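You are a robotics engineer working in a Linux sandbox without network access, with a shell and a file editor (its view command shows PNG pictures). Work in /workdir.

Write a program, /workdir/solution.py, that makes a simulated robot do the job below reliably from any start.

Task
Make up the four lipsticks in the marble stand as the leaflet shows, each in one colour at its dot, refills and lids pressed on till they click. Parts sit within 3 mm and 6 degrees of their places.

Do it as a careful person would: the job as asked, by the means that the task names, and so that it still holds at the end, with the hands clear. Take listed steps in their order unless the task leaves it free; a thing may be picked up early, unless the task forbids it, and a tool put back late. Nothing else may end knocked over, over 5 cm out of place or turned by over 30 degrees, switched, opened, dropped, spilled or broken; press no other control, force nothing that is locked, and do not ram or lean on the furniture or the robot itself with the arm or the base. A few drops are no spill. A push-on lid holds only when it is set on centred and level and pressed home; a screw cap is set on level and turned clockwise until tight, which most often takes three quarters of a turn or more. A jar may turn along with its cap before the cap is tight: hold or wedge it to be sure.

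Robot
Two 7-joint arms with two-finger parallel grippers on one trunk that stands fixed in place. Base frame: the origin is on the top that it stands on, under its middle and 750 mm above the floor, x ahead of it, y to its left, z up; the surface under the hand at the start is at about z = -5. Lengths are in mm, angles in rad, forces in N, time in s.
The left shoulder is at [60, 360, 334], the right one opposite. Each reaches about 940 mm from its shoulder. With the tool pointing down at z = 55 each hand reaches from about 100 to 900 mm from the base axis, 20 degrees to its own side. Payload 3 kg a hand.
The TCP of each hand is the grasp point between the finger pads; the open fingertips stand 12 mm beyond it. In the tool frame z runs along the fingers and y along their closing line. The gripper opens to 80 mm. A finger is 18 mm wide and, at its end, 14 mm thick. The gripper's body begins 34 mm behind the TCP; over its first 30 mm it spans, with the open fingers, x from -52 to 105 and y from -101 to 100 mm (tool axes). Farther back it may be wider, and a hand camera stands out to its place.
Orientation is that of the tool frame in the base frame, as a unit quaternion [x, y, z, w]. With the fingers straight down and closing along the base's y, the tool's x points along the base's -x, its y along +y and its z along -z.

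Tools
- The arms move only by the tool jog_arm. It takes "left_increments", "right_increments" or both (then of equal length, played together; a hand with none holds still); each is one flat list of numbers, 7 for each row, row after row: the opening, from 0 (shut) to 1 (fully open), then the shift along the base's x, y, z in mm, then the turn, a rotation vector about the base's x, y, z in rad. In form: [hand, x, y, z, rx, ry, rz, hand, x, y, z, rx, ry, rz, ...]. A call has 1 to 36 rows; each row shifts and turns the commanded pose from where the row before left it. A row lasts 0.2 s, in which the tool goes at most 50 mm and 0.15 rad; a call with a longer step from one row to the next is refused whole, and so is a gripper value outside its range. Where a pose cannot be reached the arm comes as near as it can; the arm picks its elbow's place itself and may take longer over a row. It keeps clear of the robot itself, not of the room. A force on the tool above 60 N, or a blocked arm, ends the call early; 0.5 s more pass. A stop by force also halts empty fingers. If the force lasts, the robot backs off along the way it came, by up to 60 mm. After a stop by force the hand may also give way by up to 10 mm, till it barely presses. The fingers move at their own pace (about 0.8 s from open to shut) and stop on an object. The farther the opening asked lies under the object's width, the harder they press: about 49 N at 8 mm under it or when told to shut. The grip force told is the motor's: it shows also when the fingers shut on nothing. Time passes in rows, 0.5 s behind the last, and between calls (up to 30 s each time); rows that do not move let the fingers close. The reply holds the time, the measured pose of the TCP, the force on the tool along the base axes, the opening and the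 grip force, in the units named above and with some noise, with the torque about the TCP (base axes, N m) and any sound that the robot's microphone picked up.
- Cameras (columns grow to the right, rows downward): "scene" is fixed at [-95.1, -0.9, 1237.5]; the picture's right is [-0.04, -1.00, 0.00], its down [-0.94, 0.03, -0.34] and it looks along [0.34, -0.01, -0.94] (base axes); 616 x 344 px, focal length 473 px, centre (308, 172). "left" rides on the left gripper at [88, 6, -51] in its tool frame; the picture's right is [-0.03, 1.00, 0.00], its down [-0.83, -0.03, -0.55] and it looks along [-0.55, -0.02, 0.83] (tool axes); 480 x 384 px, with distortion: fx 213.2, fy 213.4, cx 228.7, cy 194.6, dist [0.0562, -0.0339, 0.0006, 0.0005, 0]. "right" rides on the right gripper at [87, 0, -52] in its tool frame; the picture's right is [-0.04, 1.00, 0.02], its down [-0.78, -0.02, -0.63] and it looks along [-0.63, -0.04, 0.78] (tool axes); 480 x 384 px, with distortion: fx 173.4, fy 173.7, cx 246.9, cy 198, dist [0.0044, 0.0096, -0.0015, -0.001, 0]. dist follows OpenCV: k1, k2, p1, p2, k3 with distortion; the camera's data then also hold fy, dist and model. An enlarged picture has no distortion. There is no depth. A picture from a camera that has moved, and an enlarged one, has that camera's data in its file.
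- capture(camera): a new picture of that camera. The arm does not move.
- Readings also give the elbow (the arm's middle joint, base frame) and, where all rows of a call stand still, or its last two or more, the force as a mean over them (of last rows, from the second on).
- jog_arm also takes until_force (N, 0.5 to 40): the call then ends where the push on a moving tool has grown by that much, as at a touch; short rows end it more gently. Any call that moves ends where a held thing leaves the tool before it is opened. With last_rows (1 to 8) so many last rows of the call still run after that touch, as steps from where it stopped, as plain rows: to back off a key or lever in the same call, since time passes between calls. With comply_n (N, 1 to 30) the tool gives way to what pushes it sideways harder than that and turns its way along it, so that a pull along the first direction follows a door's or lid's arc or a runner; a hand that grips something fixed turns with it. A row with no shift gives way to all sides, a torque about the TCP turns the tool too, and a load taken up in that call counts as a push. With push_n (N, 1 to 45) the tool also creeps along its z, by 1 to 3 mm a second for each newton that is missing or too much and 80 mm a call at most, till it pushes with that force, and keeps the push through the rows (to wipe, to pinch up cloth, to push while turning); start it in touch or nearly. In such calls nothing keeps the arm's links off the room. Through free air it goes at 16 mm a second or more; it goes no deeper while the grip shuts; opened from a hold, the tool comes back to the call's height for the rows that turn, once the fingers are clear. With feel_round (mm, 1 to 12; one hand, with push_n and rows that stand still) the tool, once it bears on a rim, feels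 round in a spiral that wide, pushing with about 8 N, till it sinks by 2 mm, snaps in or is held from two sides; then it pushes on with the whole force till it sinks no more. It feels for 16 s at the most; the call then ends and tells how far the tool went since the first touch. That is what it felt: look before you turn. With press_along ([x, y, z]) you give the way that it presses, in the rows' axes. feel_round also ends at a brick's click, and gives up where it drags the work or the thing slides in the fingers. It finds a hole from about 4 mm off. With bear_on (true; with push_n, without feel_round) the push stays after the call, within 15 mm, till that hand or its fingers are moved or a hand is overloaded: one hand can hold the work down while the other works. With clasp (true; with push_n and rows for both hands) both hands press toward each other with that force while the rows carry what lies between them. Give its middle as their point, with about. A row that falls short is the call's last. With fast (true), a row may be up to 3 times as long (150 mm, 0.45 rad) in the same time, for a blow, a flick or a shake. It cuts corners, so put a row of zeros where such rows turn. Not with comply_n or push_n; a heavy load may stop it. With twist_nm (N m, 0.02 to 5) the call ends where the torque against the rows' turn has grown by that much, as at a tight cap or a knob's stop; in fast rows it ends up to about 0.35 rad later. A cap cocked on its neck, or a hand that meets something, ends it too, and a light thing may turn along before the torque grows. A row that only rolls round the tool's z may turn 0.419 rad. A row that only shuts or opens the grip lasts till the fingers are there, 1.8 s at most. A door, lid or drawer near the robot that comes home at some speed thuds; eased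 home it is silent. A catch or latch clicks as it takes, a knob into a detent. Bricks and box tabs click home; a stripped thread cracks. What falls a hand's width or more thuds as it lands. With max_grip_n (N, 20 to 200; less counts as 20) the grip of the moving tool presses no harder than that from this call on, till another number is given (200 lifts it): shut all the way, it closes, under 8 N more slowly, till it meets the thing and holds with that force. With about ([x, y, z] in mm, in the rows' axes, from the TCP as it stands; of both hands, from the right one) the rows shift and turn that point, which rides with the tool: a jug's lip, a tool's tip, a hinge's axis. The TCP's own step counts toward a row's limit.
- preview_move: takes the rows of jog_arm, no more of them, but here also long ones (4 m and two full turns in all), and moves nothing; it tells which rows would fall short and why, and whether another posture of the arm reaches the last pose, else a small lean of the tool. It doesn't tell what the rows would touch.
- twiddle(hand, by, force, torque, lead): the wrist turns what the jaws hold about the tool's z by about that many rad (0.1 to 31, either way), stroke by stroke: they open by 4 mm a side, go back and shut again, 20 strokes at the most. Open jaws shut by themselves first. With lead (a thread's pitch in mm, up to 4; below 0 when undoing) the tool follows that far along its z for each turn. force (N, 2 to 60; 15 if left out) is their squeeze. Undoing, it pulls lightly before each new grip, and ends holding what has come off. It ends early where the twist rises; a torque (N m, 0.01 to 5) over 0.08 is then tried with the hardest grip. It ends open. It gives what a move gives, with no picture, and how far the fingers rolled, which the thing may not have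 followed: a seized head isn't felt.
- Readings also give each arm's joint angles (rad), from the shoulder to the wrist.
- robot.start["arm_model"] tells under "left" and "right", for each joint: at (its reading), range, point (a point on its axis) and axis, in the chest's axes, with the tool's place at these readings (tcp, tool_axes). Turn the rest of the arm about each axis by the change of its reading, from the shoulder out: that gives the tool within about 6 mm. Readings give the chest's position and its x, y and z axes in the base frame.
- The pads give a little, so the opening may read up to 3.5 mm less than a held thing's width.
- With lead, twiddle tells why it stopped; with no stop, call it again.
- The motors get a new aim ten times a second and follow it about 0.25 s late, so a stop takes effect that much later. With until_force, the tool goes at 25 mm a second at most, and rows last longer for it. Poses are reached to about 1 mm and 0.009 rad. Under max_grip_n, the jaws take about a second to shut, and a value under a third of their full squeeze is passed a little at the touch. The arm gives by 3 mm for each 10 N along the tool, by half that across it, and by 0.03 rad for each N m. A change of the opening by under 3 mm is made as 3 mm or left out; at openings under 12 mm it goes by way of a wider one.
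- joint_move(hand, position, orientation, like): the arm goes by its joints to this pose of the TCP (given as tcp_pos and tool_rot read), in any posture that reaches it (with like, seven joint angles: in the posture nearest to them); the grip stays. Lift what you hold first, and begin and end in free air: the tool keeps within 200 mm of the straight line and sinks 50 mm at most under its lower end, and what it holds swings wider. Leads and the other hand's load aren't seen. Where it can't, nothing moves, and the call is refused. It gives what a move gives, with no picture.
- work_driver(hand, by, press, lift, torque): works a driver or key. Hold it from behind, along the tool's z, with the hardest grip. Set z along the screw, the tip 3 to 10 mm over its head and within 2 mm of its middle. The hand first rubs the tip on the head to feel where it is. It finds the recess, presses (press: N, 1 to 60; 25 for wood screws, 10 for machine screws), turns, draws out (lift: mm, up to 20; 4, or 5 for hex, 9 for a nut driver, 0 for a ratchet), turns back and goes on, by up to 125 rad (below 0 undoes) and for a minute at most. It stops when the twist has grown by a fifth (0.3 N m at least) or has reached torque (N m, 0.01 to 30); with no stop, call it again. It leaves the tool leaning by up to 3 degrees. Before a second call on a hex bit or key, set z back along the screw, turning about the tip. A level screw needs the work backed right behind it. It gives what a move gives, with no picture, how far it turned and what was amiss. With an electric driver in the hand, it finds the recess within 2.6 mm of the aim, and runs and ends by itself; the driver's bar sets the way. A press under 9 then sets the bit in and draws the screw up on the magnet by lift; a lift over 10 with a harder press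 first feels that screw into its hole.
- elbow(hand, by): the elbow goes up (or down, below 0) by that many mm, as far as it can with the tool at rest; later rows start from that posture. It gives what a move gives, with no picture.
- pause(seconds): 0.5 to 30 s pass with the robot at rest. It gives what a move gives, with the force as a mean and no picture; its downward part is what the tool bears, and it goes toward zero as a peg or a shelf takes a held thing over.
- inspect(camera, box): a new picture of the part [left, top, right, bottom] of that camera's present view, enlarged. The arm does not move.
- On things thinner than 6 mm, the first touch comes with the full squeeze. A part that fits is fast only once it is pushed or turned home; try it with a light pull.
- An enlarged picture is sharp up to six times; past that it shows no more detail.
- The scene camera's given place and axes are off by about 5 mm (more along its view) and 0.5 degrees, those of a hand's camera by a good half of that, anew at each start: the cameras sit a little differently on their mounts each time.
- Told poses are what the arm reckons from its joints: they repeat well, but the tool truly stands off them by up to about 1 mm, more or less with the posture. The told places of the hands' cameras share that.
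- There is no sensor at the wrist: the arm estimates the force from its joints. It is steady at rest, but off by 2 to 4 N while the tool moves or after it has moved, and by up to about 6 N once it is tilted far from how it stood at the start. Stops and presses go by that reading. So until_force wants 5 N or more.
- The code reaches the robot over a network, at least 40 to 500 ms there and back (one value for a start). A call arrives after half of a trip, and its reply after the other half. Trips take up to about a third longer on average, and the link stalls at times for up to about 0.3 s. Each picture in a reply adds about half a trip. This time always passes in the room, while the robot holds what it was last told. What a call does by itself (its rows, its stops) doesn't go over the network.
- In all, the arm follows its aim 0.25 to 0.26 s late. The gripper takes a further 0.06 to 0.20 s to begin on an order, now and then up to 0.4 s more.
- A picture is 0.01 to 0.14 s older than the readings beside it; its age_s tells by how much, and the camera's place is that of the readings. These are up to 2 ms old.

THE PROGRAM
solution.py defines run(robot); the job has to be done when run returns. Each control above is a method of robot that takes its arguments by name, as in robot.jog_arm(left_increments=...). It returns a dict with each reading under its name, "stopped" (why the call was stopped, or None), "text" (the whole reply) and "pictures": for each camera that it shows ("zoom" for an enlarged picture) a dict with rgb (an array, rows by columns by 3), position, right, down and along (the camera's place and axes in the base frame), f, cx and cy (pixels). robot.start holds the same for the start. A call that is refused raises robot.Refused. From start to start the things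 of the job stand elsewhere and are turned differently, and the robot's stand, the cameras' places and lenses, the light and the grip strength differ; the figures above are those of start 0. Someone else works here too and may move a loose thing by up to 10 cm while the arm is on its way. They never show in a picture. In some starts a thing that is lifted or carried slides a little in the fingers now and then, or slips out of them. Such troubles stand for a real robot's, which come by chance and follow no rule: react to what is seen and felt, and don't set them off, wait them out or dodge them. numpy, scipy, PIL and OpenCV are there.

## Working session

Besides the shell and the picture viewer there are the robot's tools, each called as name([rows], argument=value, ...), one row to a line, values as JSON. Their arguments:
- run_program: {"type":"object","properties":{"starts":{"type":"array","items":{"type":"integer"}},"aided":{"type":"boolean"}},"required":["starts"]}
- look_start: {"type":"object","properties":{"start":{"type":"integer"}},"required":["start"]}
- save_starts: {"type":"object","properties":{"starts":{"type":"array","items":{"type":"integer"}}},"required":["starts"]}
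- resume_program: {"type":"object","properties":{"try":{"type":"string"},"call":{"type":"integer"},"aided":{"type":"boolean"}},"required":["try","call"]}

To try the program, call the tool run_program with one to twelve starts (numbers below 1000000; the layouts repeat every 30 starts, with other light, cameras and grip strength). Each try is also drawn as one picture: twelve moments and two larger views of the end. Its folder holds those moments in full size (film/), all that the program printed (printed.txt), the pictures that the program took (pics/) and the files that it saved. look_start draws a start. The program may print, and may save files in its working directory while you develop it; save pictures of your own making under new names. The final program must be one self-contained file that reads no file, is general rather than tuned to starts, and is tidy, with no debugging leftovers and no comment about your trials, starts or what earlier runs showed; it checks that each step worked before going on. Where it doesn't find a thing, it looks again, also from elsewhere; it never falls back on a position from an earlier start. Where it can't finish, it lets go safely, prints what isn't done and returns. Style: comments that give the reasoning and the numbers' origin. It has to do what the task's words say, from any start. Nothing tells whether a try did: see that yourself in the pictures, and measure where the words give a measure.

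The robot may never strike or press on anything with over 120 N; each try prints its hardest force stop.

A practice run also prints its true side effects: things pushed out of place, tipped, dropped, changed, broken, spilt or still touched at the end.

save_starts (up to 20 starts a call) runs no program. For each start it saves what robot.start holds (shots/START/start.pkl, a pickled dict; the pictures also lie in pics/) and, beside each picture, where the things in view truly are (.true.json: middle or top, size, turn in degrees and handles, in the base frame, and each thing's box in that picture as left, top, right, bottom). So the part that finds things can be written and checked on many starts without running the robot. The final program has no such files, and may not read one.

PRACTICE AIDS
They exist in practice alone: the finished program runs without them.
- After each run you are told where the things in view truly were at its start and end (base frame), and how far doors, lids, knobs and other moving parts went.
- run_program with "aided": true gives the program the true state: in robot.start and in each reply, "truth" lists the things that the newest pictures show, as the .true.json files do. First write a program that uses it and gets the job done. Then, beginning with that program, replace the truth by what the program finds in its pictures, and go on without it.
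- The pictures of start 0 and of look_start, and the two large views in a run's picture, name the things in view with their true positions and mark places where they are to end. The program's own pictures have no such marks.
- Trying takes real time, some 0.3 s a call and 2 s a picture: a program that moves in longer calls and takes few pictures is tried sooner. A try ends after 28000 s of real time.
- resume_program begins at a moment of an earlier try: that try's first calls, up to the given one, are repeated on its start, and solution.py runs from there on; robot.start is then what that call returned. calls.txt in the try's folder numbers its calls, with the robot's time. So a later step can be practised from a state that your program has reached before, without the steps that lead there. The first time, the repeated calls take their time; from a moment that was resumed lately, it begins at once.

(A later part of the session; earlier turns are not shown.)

View /workdir/dev/scenes0.png

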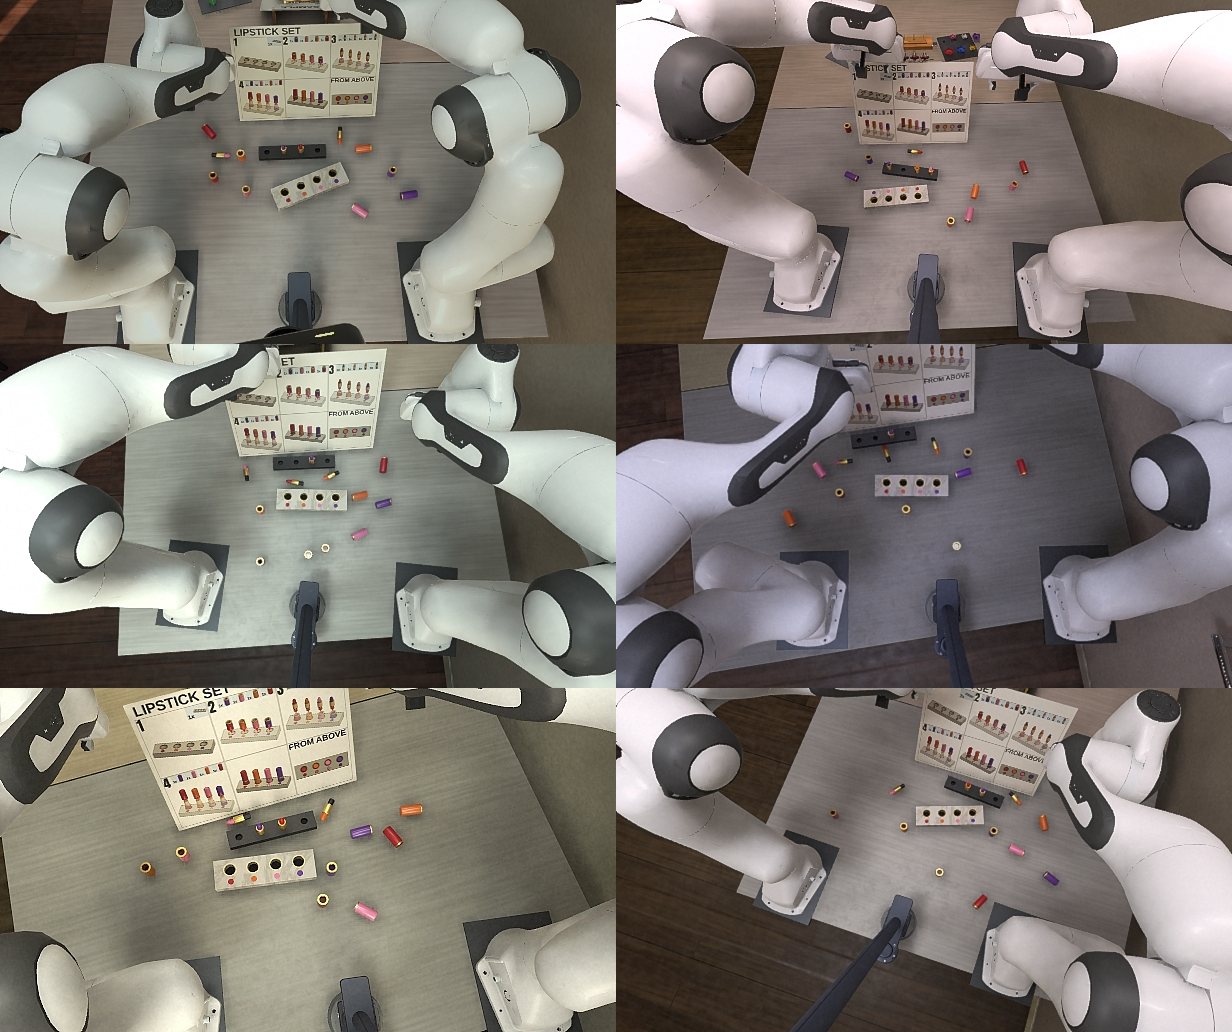

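View /workdir/dev/scenes3.png

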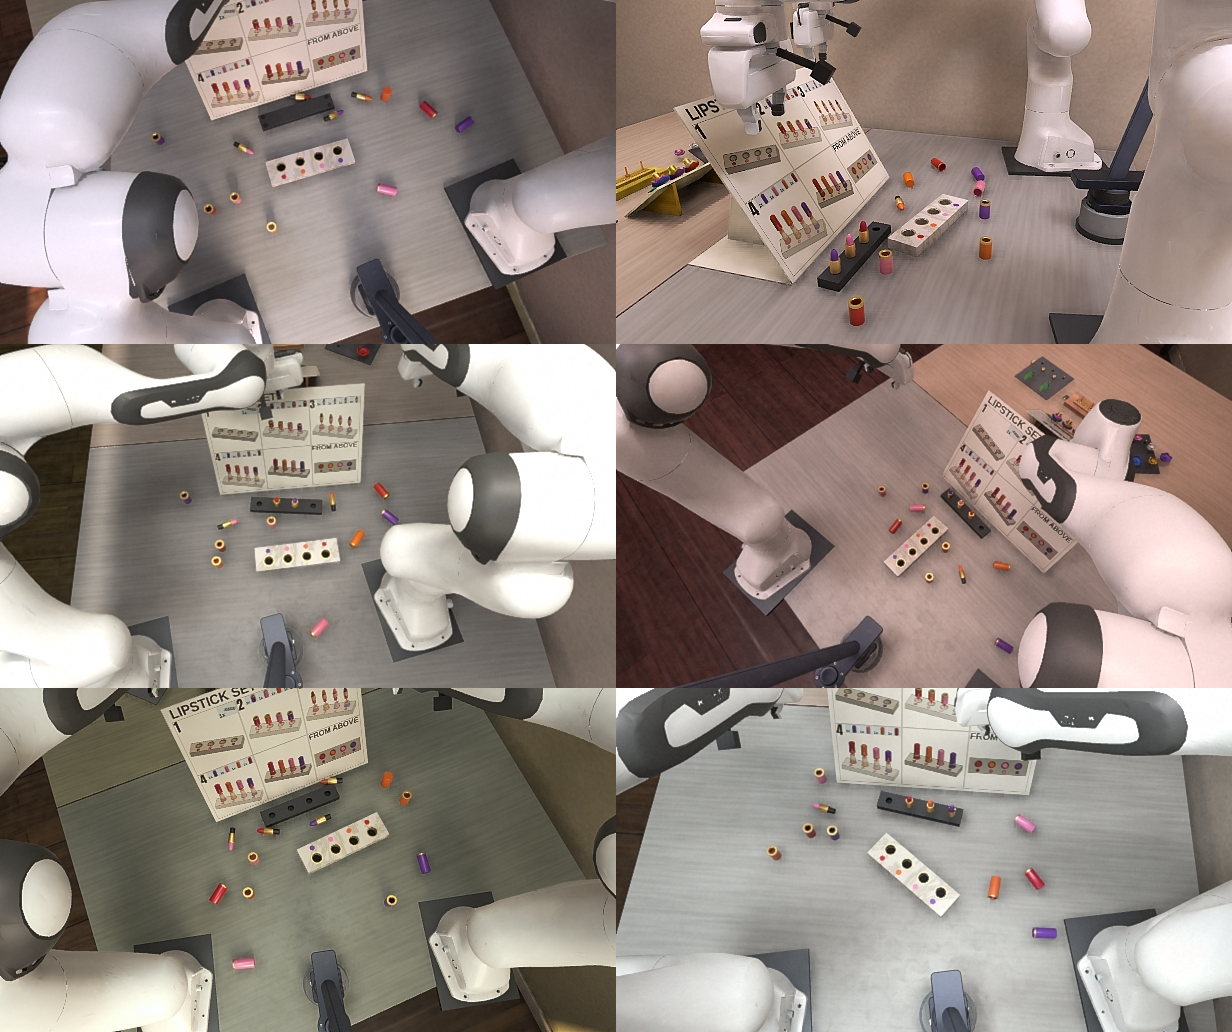

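```bash
cd /workdir; cat > solution.py <<'E'
import numpy as np, pickle
def run(robot):
    T=robot.start['truth']
    print(type(T)); print(T)
    things = T if isinstance(T,list) else T
    P=robot.start['pictures']['scene']
    def proj(p):
        d=np.array(p)-P['position']
        return P['cx']+P['f']*d@P['right']/(d@P['along']),P['cy']+P['f']*d@P['down']/(d@P['along'])
    for box in ([225,20,305,70],[305,20,385,70],[225,70,305,122],[305,70,385,122],[190,115,290,205],[255,135,355,215],[330,120,430,220]):
        r=robot.inspect(camera='scene',box=box)
        print(r['text'])
        print({k:(v if k!='rgb' else v.shape) for k,v in r['pictures']['zoom'].items()})
E
```

```text
(no output)
```

run_program(starts=[0], aided=true)

```text
start 0: the program ran to its end; ended at 4 s after 7 calls; force stops 0; side effects: none; picture: runs/004_start0/film.png
truly, at the start (base frame, mm): lipstick stand middle [320.0, -38.0, 6.0], turned -69.0 degrees; lipstick case middle [354.0, 224.0, 12.0], turned -46.0 degrees; lipstick case middle [416.0, 150.0, 12.0], turned 28.0 degrees; lipstick case middle [310.0, 134.0, 12.0], turned 16.0 degrees; lipstick case middle [352.0, -266.0, 12.0], turned 116.0 degrees; lipstick refill middle [423.0, -17.0, 28.0], turned -28.0 degrees; lipstick lid middle [496.0, 242.0, 6.0], turned 39.0 degrees; lipstick refill middle [471.0, -130.0, 3.0], turned -4.0 degrees; lipstick lid middle [428.0, -193.0, 6.0], turned -85.0 degrees; lipstick refill middle [423.0, 207.0, 3.0], turned 86.0 degrees; lipstick lid middle [247.0, -169.0, 6.0], turned 52.0 degrees; lipstick refill middle [423.0, 31.0, 28.0], turned -125.0 degrees; lipstick lid middle [286.0, -307.0, 6.0], turned 98.0 degrees; leaflet middle [620.0, -41.0, 119.0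], turned -90.0 degrees; refill rack middle [423.0, 7.0, 5.0], turned -90.0 degrees
truly, at the end (base frame, mm): lipstick stand middle [320.0, -38.0, 6.0], turned -69.0 degrees; lipstick case middle [354.0, 224.0, 12.0], turned -46.0 degrees; lipstick case middle [416.0, 150.0, 12.0], turned 28.0 degrees; lipstick case middle [310.0, 134.0, 12.0], turned 16.0 degrees; lipstick case middle [352.0, -266.0, 12.0], turned 116.0 degrees; lipstick refill middle [423.0, -17.0, 28.0], turned -28.0 degrees; lipstick lid middle [496.0, 242.0, 6.0], turned 39.0 degrees; lipstick refill middle [471.0, -130.0, 3.0], turned -4.0 degrees; lipstick lid middle [428.0, -193.0, 6.0], turned -85.0 degrees; lipstick refill middle [423.0, 207.0, 3.0], turned 86.0 degrees; lipstick lid middle [247.0, -169.0, 6.0], turned 52.0 degrees; lipstick refill middle [423.0, 31.0, 28.0], turned -125.0 degrees; lipstick lid middle [286.0, -307.0, 6.0], turned 98.0 degrees; leaflet middle [620.0, -41.0, 119.0], turned -90.0 degrees; refill rack middle [423.0, 7.0, 5.0], turned -90.0 degrees
 {'name': 'leaflet', 'centre': [620.0, -41.0, 119.0], 'size': [393.0, 180.0, 248.0], 'yaw': -90.0, 'tilt': 0, 'foot_top_z': [-5.0, 243.0]}, {'name': 'refill rack', 'centre': [423.0, 7.0, 5.0], 'size': [188.0, 38.0, 19.0], 'yaw': -90.0, 'tilt': 0, 'foot_top_z': [-5.0, 14.0]}]
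6.88 times; it has an f, cx and cy of its own
{'position': array([-9.5100e+01, -9.0000e-01,  1.2375e+03]), 'right': array([-0.0371, -0.9993,  0.    ]), 'down': array([-0.9391,  0.0349, -0.3418]), 'along': array([ 0.3415, -0.0127, -0.9398]), 'f': 3251.3, 'cx': 603.8, 'cy': 1045.8, 'age_s': 0.097, 'rgb': (344, 616, 3)}
6.88 times; it has an f, cx and cy of its own
{'position': array([-9.5100e+01, -9.0000e-01,  1.2375e+03]), 'right': array([-0.0371, -0.9993,  0.    ]), 'down': array([-0.9391,  0.0349, -0.3418]), 'along': array([ 0.3415, -0.0127, -0.9398]), 'f': 3251.3, 'cx': 53.4, 'cy': 1045.8, 'age_s': 0.078, 'rgb': (344, 616, 3)}
6.61 times; it has an f, cx and cy of its own
{'position': array([-9.5100e+01, -9.0000e-01,  1.2375e+03]), 'right': array([-0.0371, -0.9993,  0.    ]), 'down': array([-0.9391,  0.0349, -0.3418]), 'along': array([ 0.3415, -0.0127, -0.9398]), 'f': 3126.2, 'cx': 592.5, 'cy': 674.8, 'age_s': 0.08, 'rgb': (344, 616, 3)}
6.61 times; it has an f, cx and cy of its own
{'position': array([-9.5100e+01, -9.0000e-01,  1.2375e+03]), 'right': array([-0.0371, -0.9993,  0.    ]), 'down': array([-0.9391,  0.0349, -0.3418]), 'along': array([ 0.3415, -0.0127, -0.9398]), 'f': 3126.2, 'cx': 63.2, 'cy': 674.8, 'age_s': 0.092, 'rgb': (344, 616, 3)}
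3.82 times; it has an f, cx and cy of its own
{'position': array([-9.5100e+01, -9.0000e-01,  1.2375e+03]), 'right': array([-0.0371, -0.9993,  0.    ]), 'down': array([-0.9391,  0.0349, -0.3418]), 'along': array([ 0.3415, -0.0127, -0.9398]), 'f': 1806.3, 'cx': 567.9, 'cy': 217.9, 'age_s': 0.073, 'rgb': (344, 616, 3)}
4.30 times; it has an f, cx and cy of its own
{'position': array([-9.5100e+01, -9.0000e-01,  1.2375e+03]), 'right': array([-0.0371, -0.9993,  0.    ]), 'down': array([-0.9391,  0.0349, -0.3418]), 'along': array([ 0.3415, -0.0127, -0.9398]), 'f': 2032.0, 'cx': 320.9, 'cy': 159.1, 'age_s': 0.088, 'rgb': (344, 616, 3)}
3.44 times; it has an f, cx and cy of its own
{'position': array([-9.5100e+01, -9.0000e-01,  1.2375e+03]), 'right': array([-0.0371, -0.9993,  0.    ]), 'down': array([-0.9391,  0.0349, -0.3418]), 'along': array([ 0.3415, -0.0127, -0.9398]), 'f': 1625.6, 'cx': 60.3, 'cy': 178.9, 'age_s': 0.083, 'rgb': (344, 616, 3)}
```

```bash
cd /workdir; ls runs/004_start0 runs/004_start0/pics; cat runs/004_start0/calls.txt; python3 -c "
import cv2,glob,numpy as np
f=sorted(glob.glob('runs/004_start0/pics/*zoom*.png'))
print(f)
ims=[cv2.imread(x) for x in f]
ims.append(ims[-1]*0)
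cv2.imwrite('dev/a.png',np.vstack([np.hstack(ims[i:i+2]) for i in range(0,8,2)]))
"
```

```text
runs/004_start0:
calls.txt
film
film.png
pics
printed.txt
solution.py

runs/004_start0/pics:
000_left.json
000_left.png
000_right.json
000_right.png
000_scene.json
000_scene.png
001_zoom.json
001_zoom.png
002_zoom.json
002_zoom.png
003_zoom.json
003_zoom.png
004_zoom.json
004_zoom.png
005_zoom.json
005_zoom.png
006_zoom.json
006_zoom.png
007_zoom.json
007_zoom.png
1 0.2 s inspect
2 0.8 s inspect
3 1.5 s inspect
4 2.1 s inspect
5 2.6 s inspect
6 3.2 s inspect
7 3.8 s inspect
['runs/004_start0/pics/001_zoom.png', 'runs/004_start0/pics/002_zoom.png', 'runs/004_start0/pics/003_zoom.png', 'runs/004_start0/pics/004_zoom.png', 'runs/004_start0/pics/005_zoom.png', 'runs/004_start0/pics/006_zoom.png', 'runs/004_start0/pics/007_zoom.png']
```

View /workdir/dev/a.png

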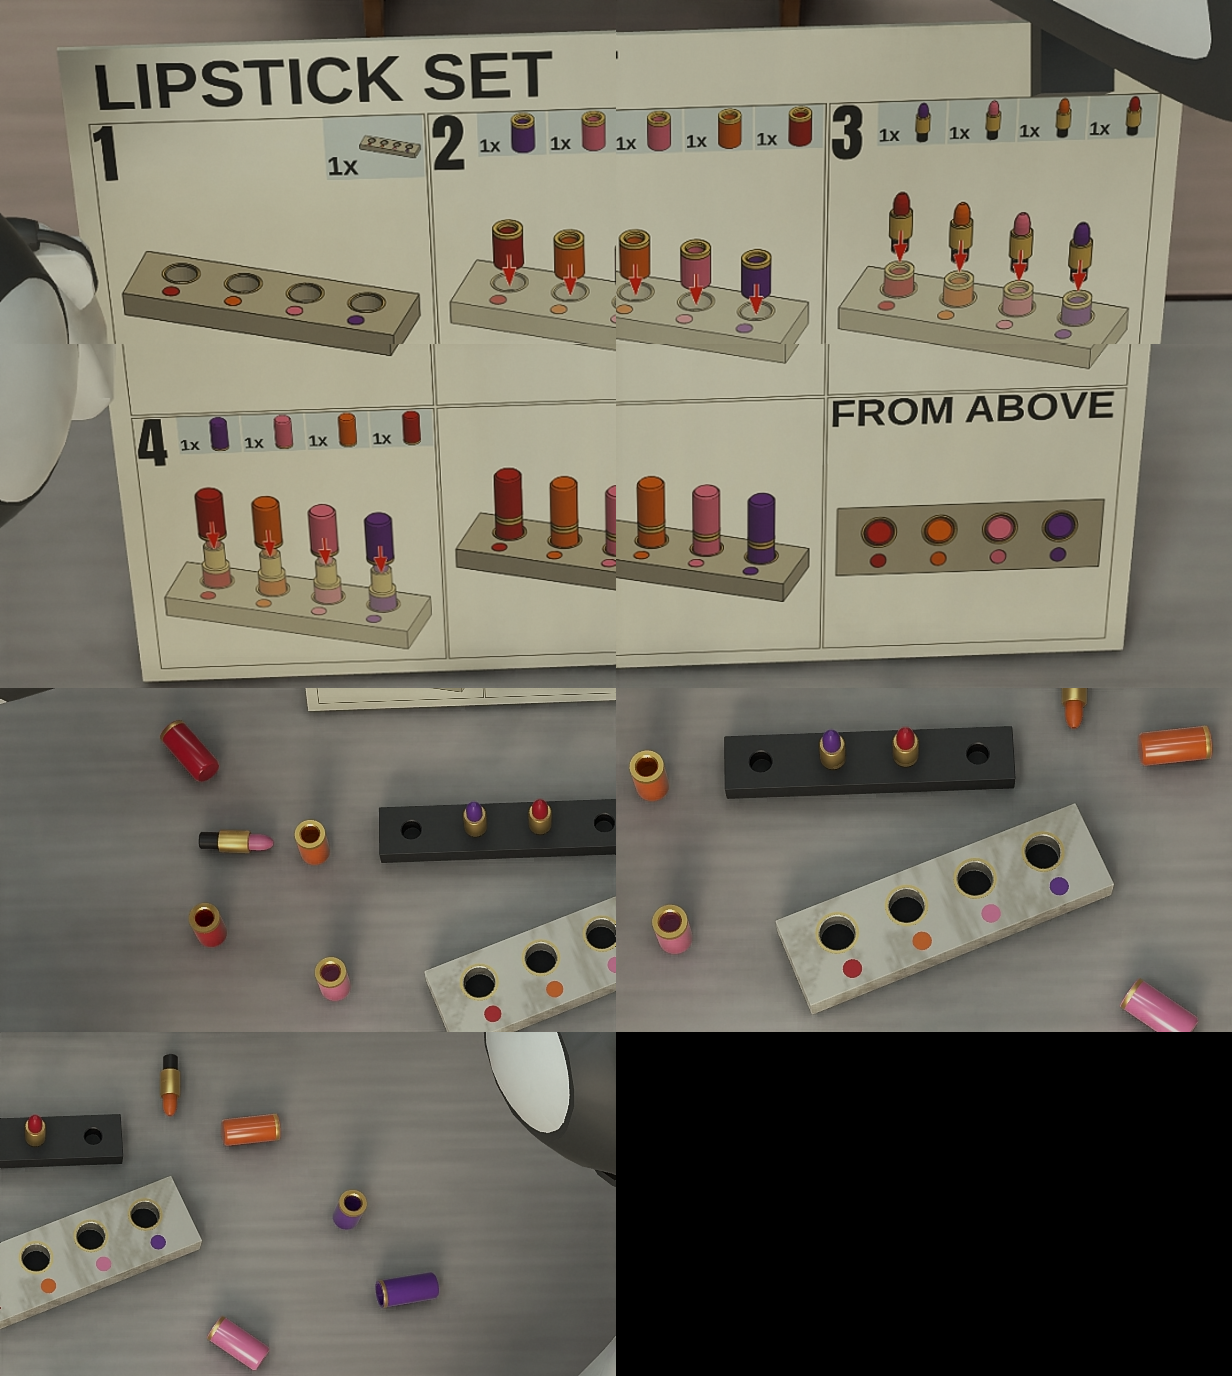

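```bash
cd /workdir; cat > dev/base0.py <<'E'
import numpy as np, pickle, cv2, time
from scipy.spatial.transform import Rotation as Rot
np.set_printoptions(precision=2,suppress=True,linewidth=200)
DOWN=np.diag([-1.,1,-1])
def rz(a): return Rot.from_rotvec([0,0,np.radians(a)]).as_matrix()
def ry(a): return Rot.from_rotvec([0,np.radians(a),0]).as_matrix()
def rx(a): return Rot.from_rotvec([np.radians(a),0,0]).as_matrix()
class B:
    def __init__(s,robot):
        s.r=robot; s.last=robot.start; s.g={h:min(1,robot.start[h+'_opening']/80) if robot.start[h+'_grip_force']<5 else 0 for h in('left','right')}; s.pics=[]
        s.cam={}
        s.note(robot.start)
    def note(s,r):
        if 'left_tcp_pos' in r: s.last=r
        for h in ('left','right'):
            if h in r.get('pictures',{}) and h not in s.cam:
                P=r['pictures'][h]; p,R=s.pose(h)
                s.cam[h]=(R.T@(P['position']-p),R.T@np.array([P['right'],P['down'],P['along']]).T,P)
        return r
    def pose(s,h): return np.array(s.last[h+'_tcp_pos']),Rot.from_quat(s.last[h+'_tool_rot']).as_matrix()
    def jog(s,h,rows,**k):
        return s.note(s.r.jog_arm(**{h+'_increments':[float(x) for r in rows for x in r]},**k))
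    def move(s,h,p=None,R=None,g=None,step=40,**k):
        p0,R0=s.pose(h)
        p=p0 if p is None else np.array(p,float); R=R0 if R is None else R
        if g is not None: s.g[h]=g/80
        w=Rot.from_matrix(R@R0.T).as_rotvec()
        n=int(max(1,np.ceil(np.linalg.norm(p-p0)/step),np.ceil(np.linalg.norm(w)/.13)))
        rows=[[s.g[h],*((p-p0)/n),*(w/n)]]*n
        for i in range(0,n,36): r=s.jog(h,rows[i:i+36],**k)
        p1,R1=s.pose(h)
        print('move',h,p,'err',p1-p,np.degrees(Rot.from_matrix(R1@R.T).as_rotvec()),'F',r[h+'_force'],r['stopped'],'t',r['clock'])
        return r
    def grip(s,h,g,**k):
        s.g[h]=g/80; r=s.jog(h,[[g/80,0,0,0,0,0,0]]*2,**k); print('grip',h,g,r[h+'_opening'],r[h+'_grip_force'],r[h+'_force'],r[h+'_tcp_pos']); return r
    def zoom(s,c,pt,rad,tag=''):
        if c=='scene':
            P=s.r.start['pictures']['scene']; o=P['position']; A=np.array([P['right'],P['down'],P['along']]).T
        else:
            t,Q,P=s.cam[c]; p,R=s.pose(c); o=p+R@t; A=R@Q
        H,W=P['rgb'].shape[:2]
        d=A.T@(np.array(pt)-o); u=P['cx']+P['f']*d[0]/d[2]; v=P['cy']+P['f']*d[1]/d[2]
        hh=min(H/2,max(H/12,P['f']*rad/d[2])); hw=hh*W/H
        u=np.clip(u,hw,W-hw); v=np.clip(v,hh,H-hh)
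        box=[int(round(x)) for x in(u-hw,v-hh,u+hw,v+hh)]
        r=s.r.inspect(camera=c,box=box)
        Z=r['pictures']['zoom']; s.pics.append(dict(cam=c,tag=tag,pic=Z,box=box,truth=r.get('truth'),state={k:v for k,v in s.last.items() if k not in('pictures','truth')}))
        return r
    def save(s): pickle.dump(s.pics,open('pics.pkl','wb'))
E
cat > dev/e1.py <<'E'
def run(robot):
    b=B(robot)
    t=time.time()
    r=b.move('right',[450,-200,330]); print(r['text']); print(r.keys(),r['pictures'].keys(),time.time()-t)
    b.move('left',[354,224,200])
    b.move('left',[354,224,70])
    b.move('left',[354,224,70])
    b.move('left',[354,224,70])
    r=b.zoom('left',[354,224,14],28,'case'); print(r['text'],r.keys(),{k:v for k,v in r['pictures']['zoom'].items() if k!='rgb'})
    b.move('left',[423,207,60])
    b.zoom('left',[423,207,3],28,'refill')
    b.move('left',[423,207,120])
    b.move('left',[310,0,120])
    b.move('left',[335,-15,60])
    b.zoom('left',[318,-15,18],28,'hole')
    b.move('left',[385,31,75])
    b.zoom('left',[423,31,30],35,'rack')
    b.move('left',[330,230,200])
    b.move('right',[286,-307,200])
    b.move('right',[286,-307,50])
    b.zoom('right',[286,-307,6],28,'lid')
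    b.move('right',[286,-297,40],rz(-80)@DOWN)
    b.zoom('right',[286,-307,6],28,'lid')
    b.move('right',[286,-297,200],DOWN)
    # gripper geometry from the scene camera
    Rr=np.array([[1,0,0],[0,0,-1],[0,1,0.]]).T
    Rr=rx(90)@DOWN
    b.move('right',[330,0,300],Rr,g=22); print(b.last['right_joint angles'])
    b.zoom('scene',[330,-80,300],150,'hand')
    b.zoom('scene',[330,-20,300],50,'hand')
    b.move('right',[330,0,300],Rr@rz(-90),g=22); print(b.last['right_joint angles'])
    b.zoom('scene',[330,-80,300],150,'hand')
    b.zoom('scene',[330,-20,300],50,'hand')
    b.zoom('right',[330,0,300],40,'hand')
    print(robot.preview_move(right_increments=[1,900,0,0,0,0,0]))
    b.zoom('scene',[0,0,50],200,'post')
    b.save()
E
cat > dev/mont.py <<'E'
import sys,glob,cv2,numpy as np
def mont(ims,cols,out,w=None):
    H=max(i.shape[0] for i in ims); W=max(i.shape[1] for i in ims)
    rows=(len(ims)+cols-1)//cols
    M=np.zeros((rows*H,cols*W,3),np.uint8)
    for k,i in enumerate(ims): M[k//cols*H:k//cols*H+i.shape[0],k%cols*W:k%cols*W+i.shape[1]]=i
    if w: M=cv2.resize(M,(w,int(M.shape[0]*w/M.shape[1])),interpolation=cv2.INTER_AREA)
    cv2.imwrite(out,M)
if __name__=='__main__':
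    d=sorted(glob.glob('runs/%s*'%sys.argv[1]))[-1]
    f=sorted(glob.glob(d+'/pics/*zoom*.png'))
    f=eval('f[%s]'%sys.argv[2]) if ':' in sys.argv[2] else [f[int(i)] for i in sys.argv[2].split(',')]
    mont([cv2.imread(x) for x in f],int(sys.argv[3]),sys.argv[4] if len(sys.argv)>4 else 'dev/a.png',int(sys.argv[5]) if len(sys.argv)>5 else None)
E
cat dev/base0.py dev/e1.py > solution.py
```

```text
(no output)
```

run_program(starts=[0], aided=true)

```text
start 0: the program ran to its end; ended at 40 s after 30 calls; force stops 0; side effects: none; picture: runs/005_start0/film.png
truly, at the start (base frame, mm): lipstick stand middle [320.0, -38.0, 6.0], turned -69.0 degrees; lipstick case middle [354.0, 224.0, 12.0], turned -46.0 degrees; lipstick case middle [416.0, 150.0, 12.0], turned 28.0 degrees; lipstick case middle [310.0, 134.0, 12.0], turned 16.0 degrees; lipstick case middle [352.0, -266.0, 12.0], turned 116.0 degrees; lipstick refill middle [423.0, -17.0, 28.0], turned -28.0 degrees; lipstick lid middle [496.0, 242.0, 6.0], turned 39.0 degrees; lipstick refill middle [471.0, -130.0, 3.0], turned -4.0 degrees; lipstick lid middle [428.0, -193.0, 6.0], turned -85.0 degrees; lipstick refill middle [423.0, 207.0, 3.0], turned 86.0 degrees; lipstick lid middle [247.0, -169.0, 6.0], turned 52.0 degrees; lipstick refill middle [423.0, 31.0, 28.0], turned -125.0 degrees; lipstick lid middle [286.0, -307.0, 6.0], turned 98.0 degrees; leaflet middle [620.0, -41.0, 119.0], turned -90.0 degrees; refill rack middle [423.0, 7.0, 5.0], turned -90.0 degrees
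truly, at the end (base frame, mm): lipstick stand middle [320.0, -38.0, 6.0], turned -69.0 degrees; lipstick case middle [354.0, 224.0, 12.0], turned -46.0 degrees; lipstick case middle [416.0, 150.0, 12.0], turned 28.0 degrees; lipstick case middle [310.0, 134.0, 12.0], turned 16.0 degrees; lipstick refill middle [423.0, -17.0, 28.0], turned -28.0 degrees; lipstick lid middle [496.0, 242.0, 6.0], turned 39.0 degrees; lipstick refill middle [471.0, -130.0, 3.0], turned -4.0 degrees; lipstick refill middle [423.0, 207.0, 3.0], turned 86.0 degrees; lipstick lid middle [247.0, -169.0, 6.0], turned 52.0 degrees; lipstick refill middle [423.0, 31.0, 28.0], turned -125.0 degrees; refill rack middle [423.0, 7.0, 5.0], turned -90.0 degrees; leaflet middle [620.0, -41.0, 119.0], turned -90.0 degrees
-0.616, -0.784, 1.279, 2.902, 2.44, 1.813, -2.293]
{'stopped': None, 'text': 'right hand would fall short: row 1 (row 1: the arm is stretched; short by 380.0 mm and 0.0 rad; no clear posture reaches the last pose from here)', 'right hand would fall short': 'row 1 (row 1: the arm is stretched; short by 380.0 mm and 0.0 rad; no clear posture reaches the last pose from here)', 'truth': [{'name': 'lipstick stand', 'centre': [320.0, -38.0, 6.0], 'size': [207.0, 60.0, 23.0], 'yaw': -69.0, 'tilt': 0, 'foot_top_z': [-5.0, 18.0]}, {'name': 'lipstick case', 'centre': [354.0, 224.0, 12.0], 'size': [22.0, 22.0, 34.0], 'yaw': -46.0, 'tilt': 0, 'foot_top_z': [-5.0, 29.0]}, {'name': 'lipstick case', 'centre': [416.0, 150.0, 12.0], 'size': [22.0, 22.0, 34.0], 'yaw': 28.0, 'tilt': 0, 'foot_top_z': [-5.0, 29.0]}, {'name': 'lipstick case', 'centre': [310.0, 134.0, 12.0], 'size': [22.0, 22.0, 34.0], 'yaw': 16.0, 'tilt': 0, 'foot_top_z': [-5.0, 29.0]}, {'name': 'lipstick case', 'centre': [352.0, -266.0,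 12.0], 'size': [22.0, 22.0, 34.0], 'yaw': 116.0, 'tilt': 0, 'foot_top_z': [-5.0, 29.0]}, {'name': 'lipstick refill', 'centre': [423.0, -17.0, 28.0], 'size': [17.0, 17.0, 54.0], 'yaw': -28.0, 'tilt': 0, 'foot_top_z': [1.0, 54.0]}, {'name': 'lipstick lid', 'centre': [496.0, 242.0, 6.0], 'size': [22.0, 22.0, 45.0], 'yaw': 39.0, 'tilt': 90, 'foot_top_z': [-5.0, 17.0]}, {'name': 'lipstick refill', 'centre': [471.0, -130.0, 3.0], 'size': [17.0, 17.0, 54.0], 'yaw': -4.0, 'tilt': 90, 'foot_top_z': [-5.0, 12.0]}, {'name': 'lipstick lid', 'centre': [428.0, -193.0, 6.0], 'size': [22.0, 22.0, 45.0], 'yaw': -85.0, 'tilt': 90, 'foot_top_z': [-5.0, 17.0]}, {'name': 'lipstick refill', 'centre': [423.0, 207.0, 3.0], 'size': [17.0, 17.0, 54.0], 'yaw': 86.0, 'tilt': 90, 'foot_top_z': [-5.0, 12.0]}, {'name': 'lipstick lid', 'centre': [247.0, -169.0, 6.0], 'size': [22.0, 22.0, 45.0], 'yaw': 52.0, 'tilt': 90, 'foot_top_z': [-5.0, 17.0]}, {'name': 'lipstick refill', 'centre': [423.0, 31.0, 28.0], 'size': [17.0, 17.0, 54.0], 'yaw': -125.0, 'tilt': 0, 'foot_top_z': [1.0, 54.0]}, {'name': 'lipstick lid', 'centre': [286.0, -307.0, 6.0], 'size': [22.0, 22.0, 45.0], 'yaw': 98.0, 'tilt': 90, 'foot_top_z': [-5.0, 17.0]}, {'name': 'refill rack', 'centre': [423.0, 7.0, 5.0], 'size': [188.0, 38.0, 19.0], 'yaw': -90.0, 'tilt': 0, 'foot_top_z': [-5.0, 14.0]}, {'name': 'leaflet', 'centre': [620.0, -41.0, 119.0], 'size': [393.0, 180.0, 248.0], 'yaw': -90.0, 'tilt': 0, 'foot_top_z': [-5.0, 243.0]}], 'pictures': {}}
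```

```bash
cd /workdir; cut -c1-420 runs/005_start0/printed.txt | head -70; ls runs/005_start0; python3 dev/mont.py 005 0:6 3 dev/a.png; python3 dev/mont.py 005 6:12 2 dev/b.png
```

```text
move right [ 450. -200.  330.] err [1.3 0.6 0.4] [0. 0. 0.] F [0.5, -0.5, -0.6] None t 2.6
clock: 2.6
left_tcp_pos: [509.7, 230.7, 238.5]
left_tool_rot: [0.0, 1.0, 0.0, -0.001]
left_force: [-0.6, -0.3, 0.8]
left_torque: [0.06, -0.05, 0.04]
left_opening: 80.0
left_grip_force: 0.0
left_joint angles: [-0.319, -0.126, 0.599, 2.454, 0.099, 0.796, 0.206]
left_elbow: [101.0, 325.1, 655.9]
right_tcp_pos: [451.3, -199.4, 330.4]
right_tool_rot: [0.0, 1.0, 0.0, 0.0]
right_force: [0.5, -0.5, -0.6]
right_torque: [0.15, 0.08, 0.02]
right_opening: 80.0
right_grip_force: 0.0
right_joint angles: [0.262, -0.377, 0.12, 2.47, 0.051, 1.047, 0.349]
right_elbow: [19.1, -361.1, 657.9]
right joints allow a turn about the tool's z of: [2.443, -4.887]
chest position: [0.2, 0.1, 333.9]
chest axes: [[1.0, 0.0, 0.0], [0.0, 1.0, 0.0], [0.0, 0.0, 1.0]]
dict_keys(['stopped', 'text', 'clock', 'left_tcp_pos', 'left_tool_rot', 'left_force', 'left_torque', 'left_opening', 'left_grip_force', 'left_joint angles', 'left_elbow', 'right_tcp_pos', 'right_tool_rot', 'right_force', 'right_torque', 'right_opening', 'right_grip_force', 'right_joint angles', 'right_elbow', "right joints allow a turn about the tool's z of", 'chest position', 'chest axes', 'truth', 'pictures']) dict
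move left [354. 224. 200.] err [-0.5  0.7 -0.7] [ 0.   -0.23  0.  ] F [-1.1, 1.6, 0.6] None t 4.6
move left [354. 224.  70.] err [ 0.3 -1.2  0.9] [0.23 0.11 0.  ] F [0.9, 2.5, 0.0] None t 6.4
move left [354. 224.  70.] err [ 0.5  0.4 -0.3] [-0.23  0.11  0.11] F [0.1, 1.8, 1.2] None t 7.5
move left [354. 224.  70.] err [ 0.4  0.3 -0.3] [ 0.11  0.   -0.11] F [0.3, 1.7, 1.3] None t 8.6
4.42 times; it has an f, cx and cy of its own dict_keys(['stopped', 'text', '4.42 times; it has an f, cx and cy of its own', 'truth', 'pictures']) {'position': array([265.9, 230.5, 120.3]), 'right': array([0.03, 1.  , 0.  ]), 'down': array([ 0.83, -0.03,  0.55]), 'along': array([ 0.55, -0.01, -0.84]), 'f': 942.5, 'cx': 267.0, 'cy': 87.2, 'age_s': 0.086}
move left [423. 207.  60.] err [-0.2 -0.3  0.3] [-0.    0.23  0.  ] F [-1.7, -0.1, -0.6] None t 10.4
move left [423. 207. 120.] err [-0.5  0.2  0.1] [-0.23 -0.23  0.  ] F [0.5, 1.3, -1.4] None t 12.2
move left [310.   0. 120.] err [-0.5  0.  -0.1] [ 0.46 -0.11  0.11] F [1.5, 0.7, 0.6] None t 14.3
move left [335. -15.  60.] err [ 0.4 -0.6  0.3] [-0.11  0.11 -0.11] F [1.1, 2.1, 1.9] None t 15.6
move left [385.  31.  75.] err [ 0.3  1.2 -0.2] [-0.23  0.11  0.  ] F [-0.1, -0.1, 0.6] None t 17.5
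move left [330. 230. 200.] err [-0.5 -0.4 -0.5] [-0.34 -0.23  0.  ] F [0.4, 0.0, 1.7] None t 20.3
move right [ 286. -307.  200.] err [11.2  7.6  9.4] [-0.11  0.    0.  ] F [0.8, 0.6, 0.0] None t 24.4
move right [ 286. -307.   50.] err [ 11.4   7.7 159.6] [0.11 0.   0.  ] F [0.8, 0.6, 0.1] None t 25.5
move right [ 286. -297.   40.] err [ 11.4  -2.3 169.6] [ 0.  0. 80.] F [0.8, 0.6, 0.1] None t 27.2
move right [ 286. -297.  200.] err [11.4 -2.3  9.6] [0. 0. 0.] F [0.8, 0.6, 0.0] None t 28.8
move right [330.   0. 300.] err [0.5 0.3 0.6] [0.   0.   0.16] F [4.6, 0.7, 0.5] None t 32.3
[-0.592, -0.712, 1.237, 2.892, 2.386, 1.768, -0.768]
move right [330.   0. 300.] err [ 0.1 -0.   0.3] [ 0. -0.  0.] F [5.8, 0.6, 0.8] None t 37.0
[-0.616, -0.784, 1.279, 2.902, 2.44, 1.813, -2.293]
{'stopped': None, 'text': 'right hand would fall short: row 1 (row 1: the arm is stretched; short by 380.0 mm and 0.0 rad; no clear posture reaches the last pose from here)', 'right hand would fall short': 'row 1 (row 1: the arm is stretched; short by 380.0 mm and 0.0 rad; no clear posture reaches the last pose from here)', 'truth': [{'name': 'lipstick stand', 'centre': [320.0, -38.0, 6.0], 'size': [207.0, 60.0, 23.0
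calls.txt
film
film.png
pics
pics.pkl
printed.txt
solution.py
```

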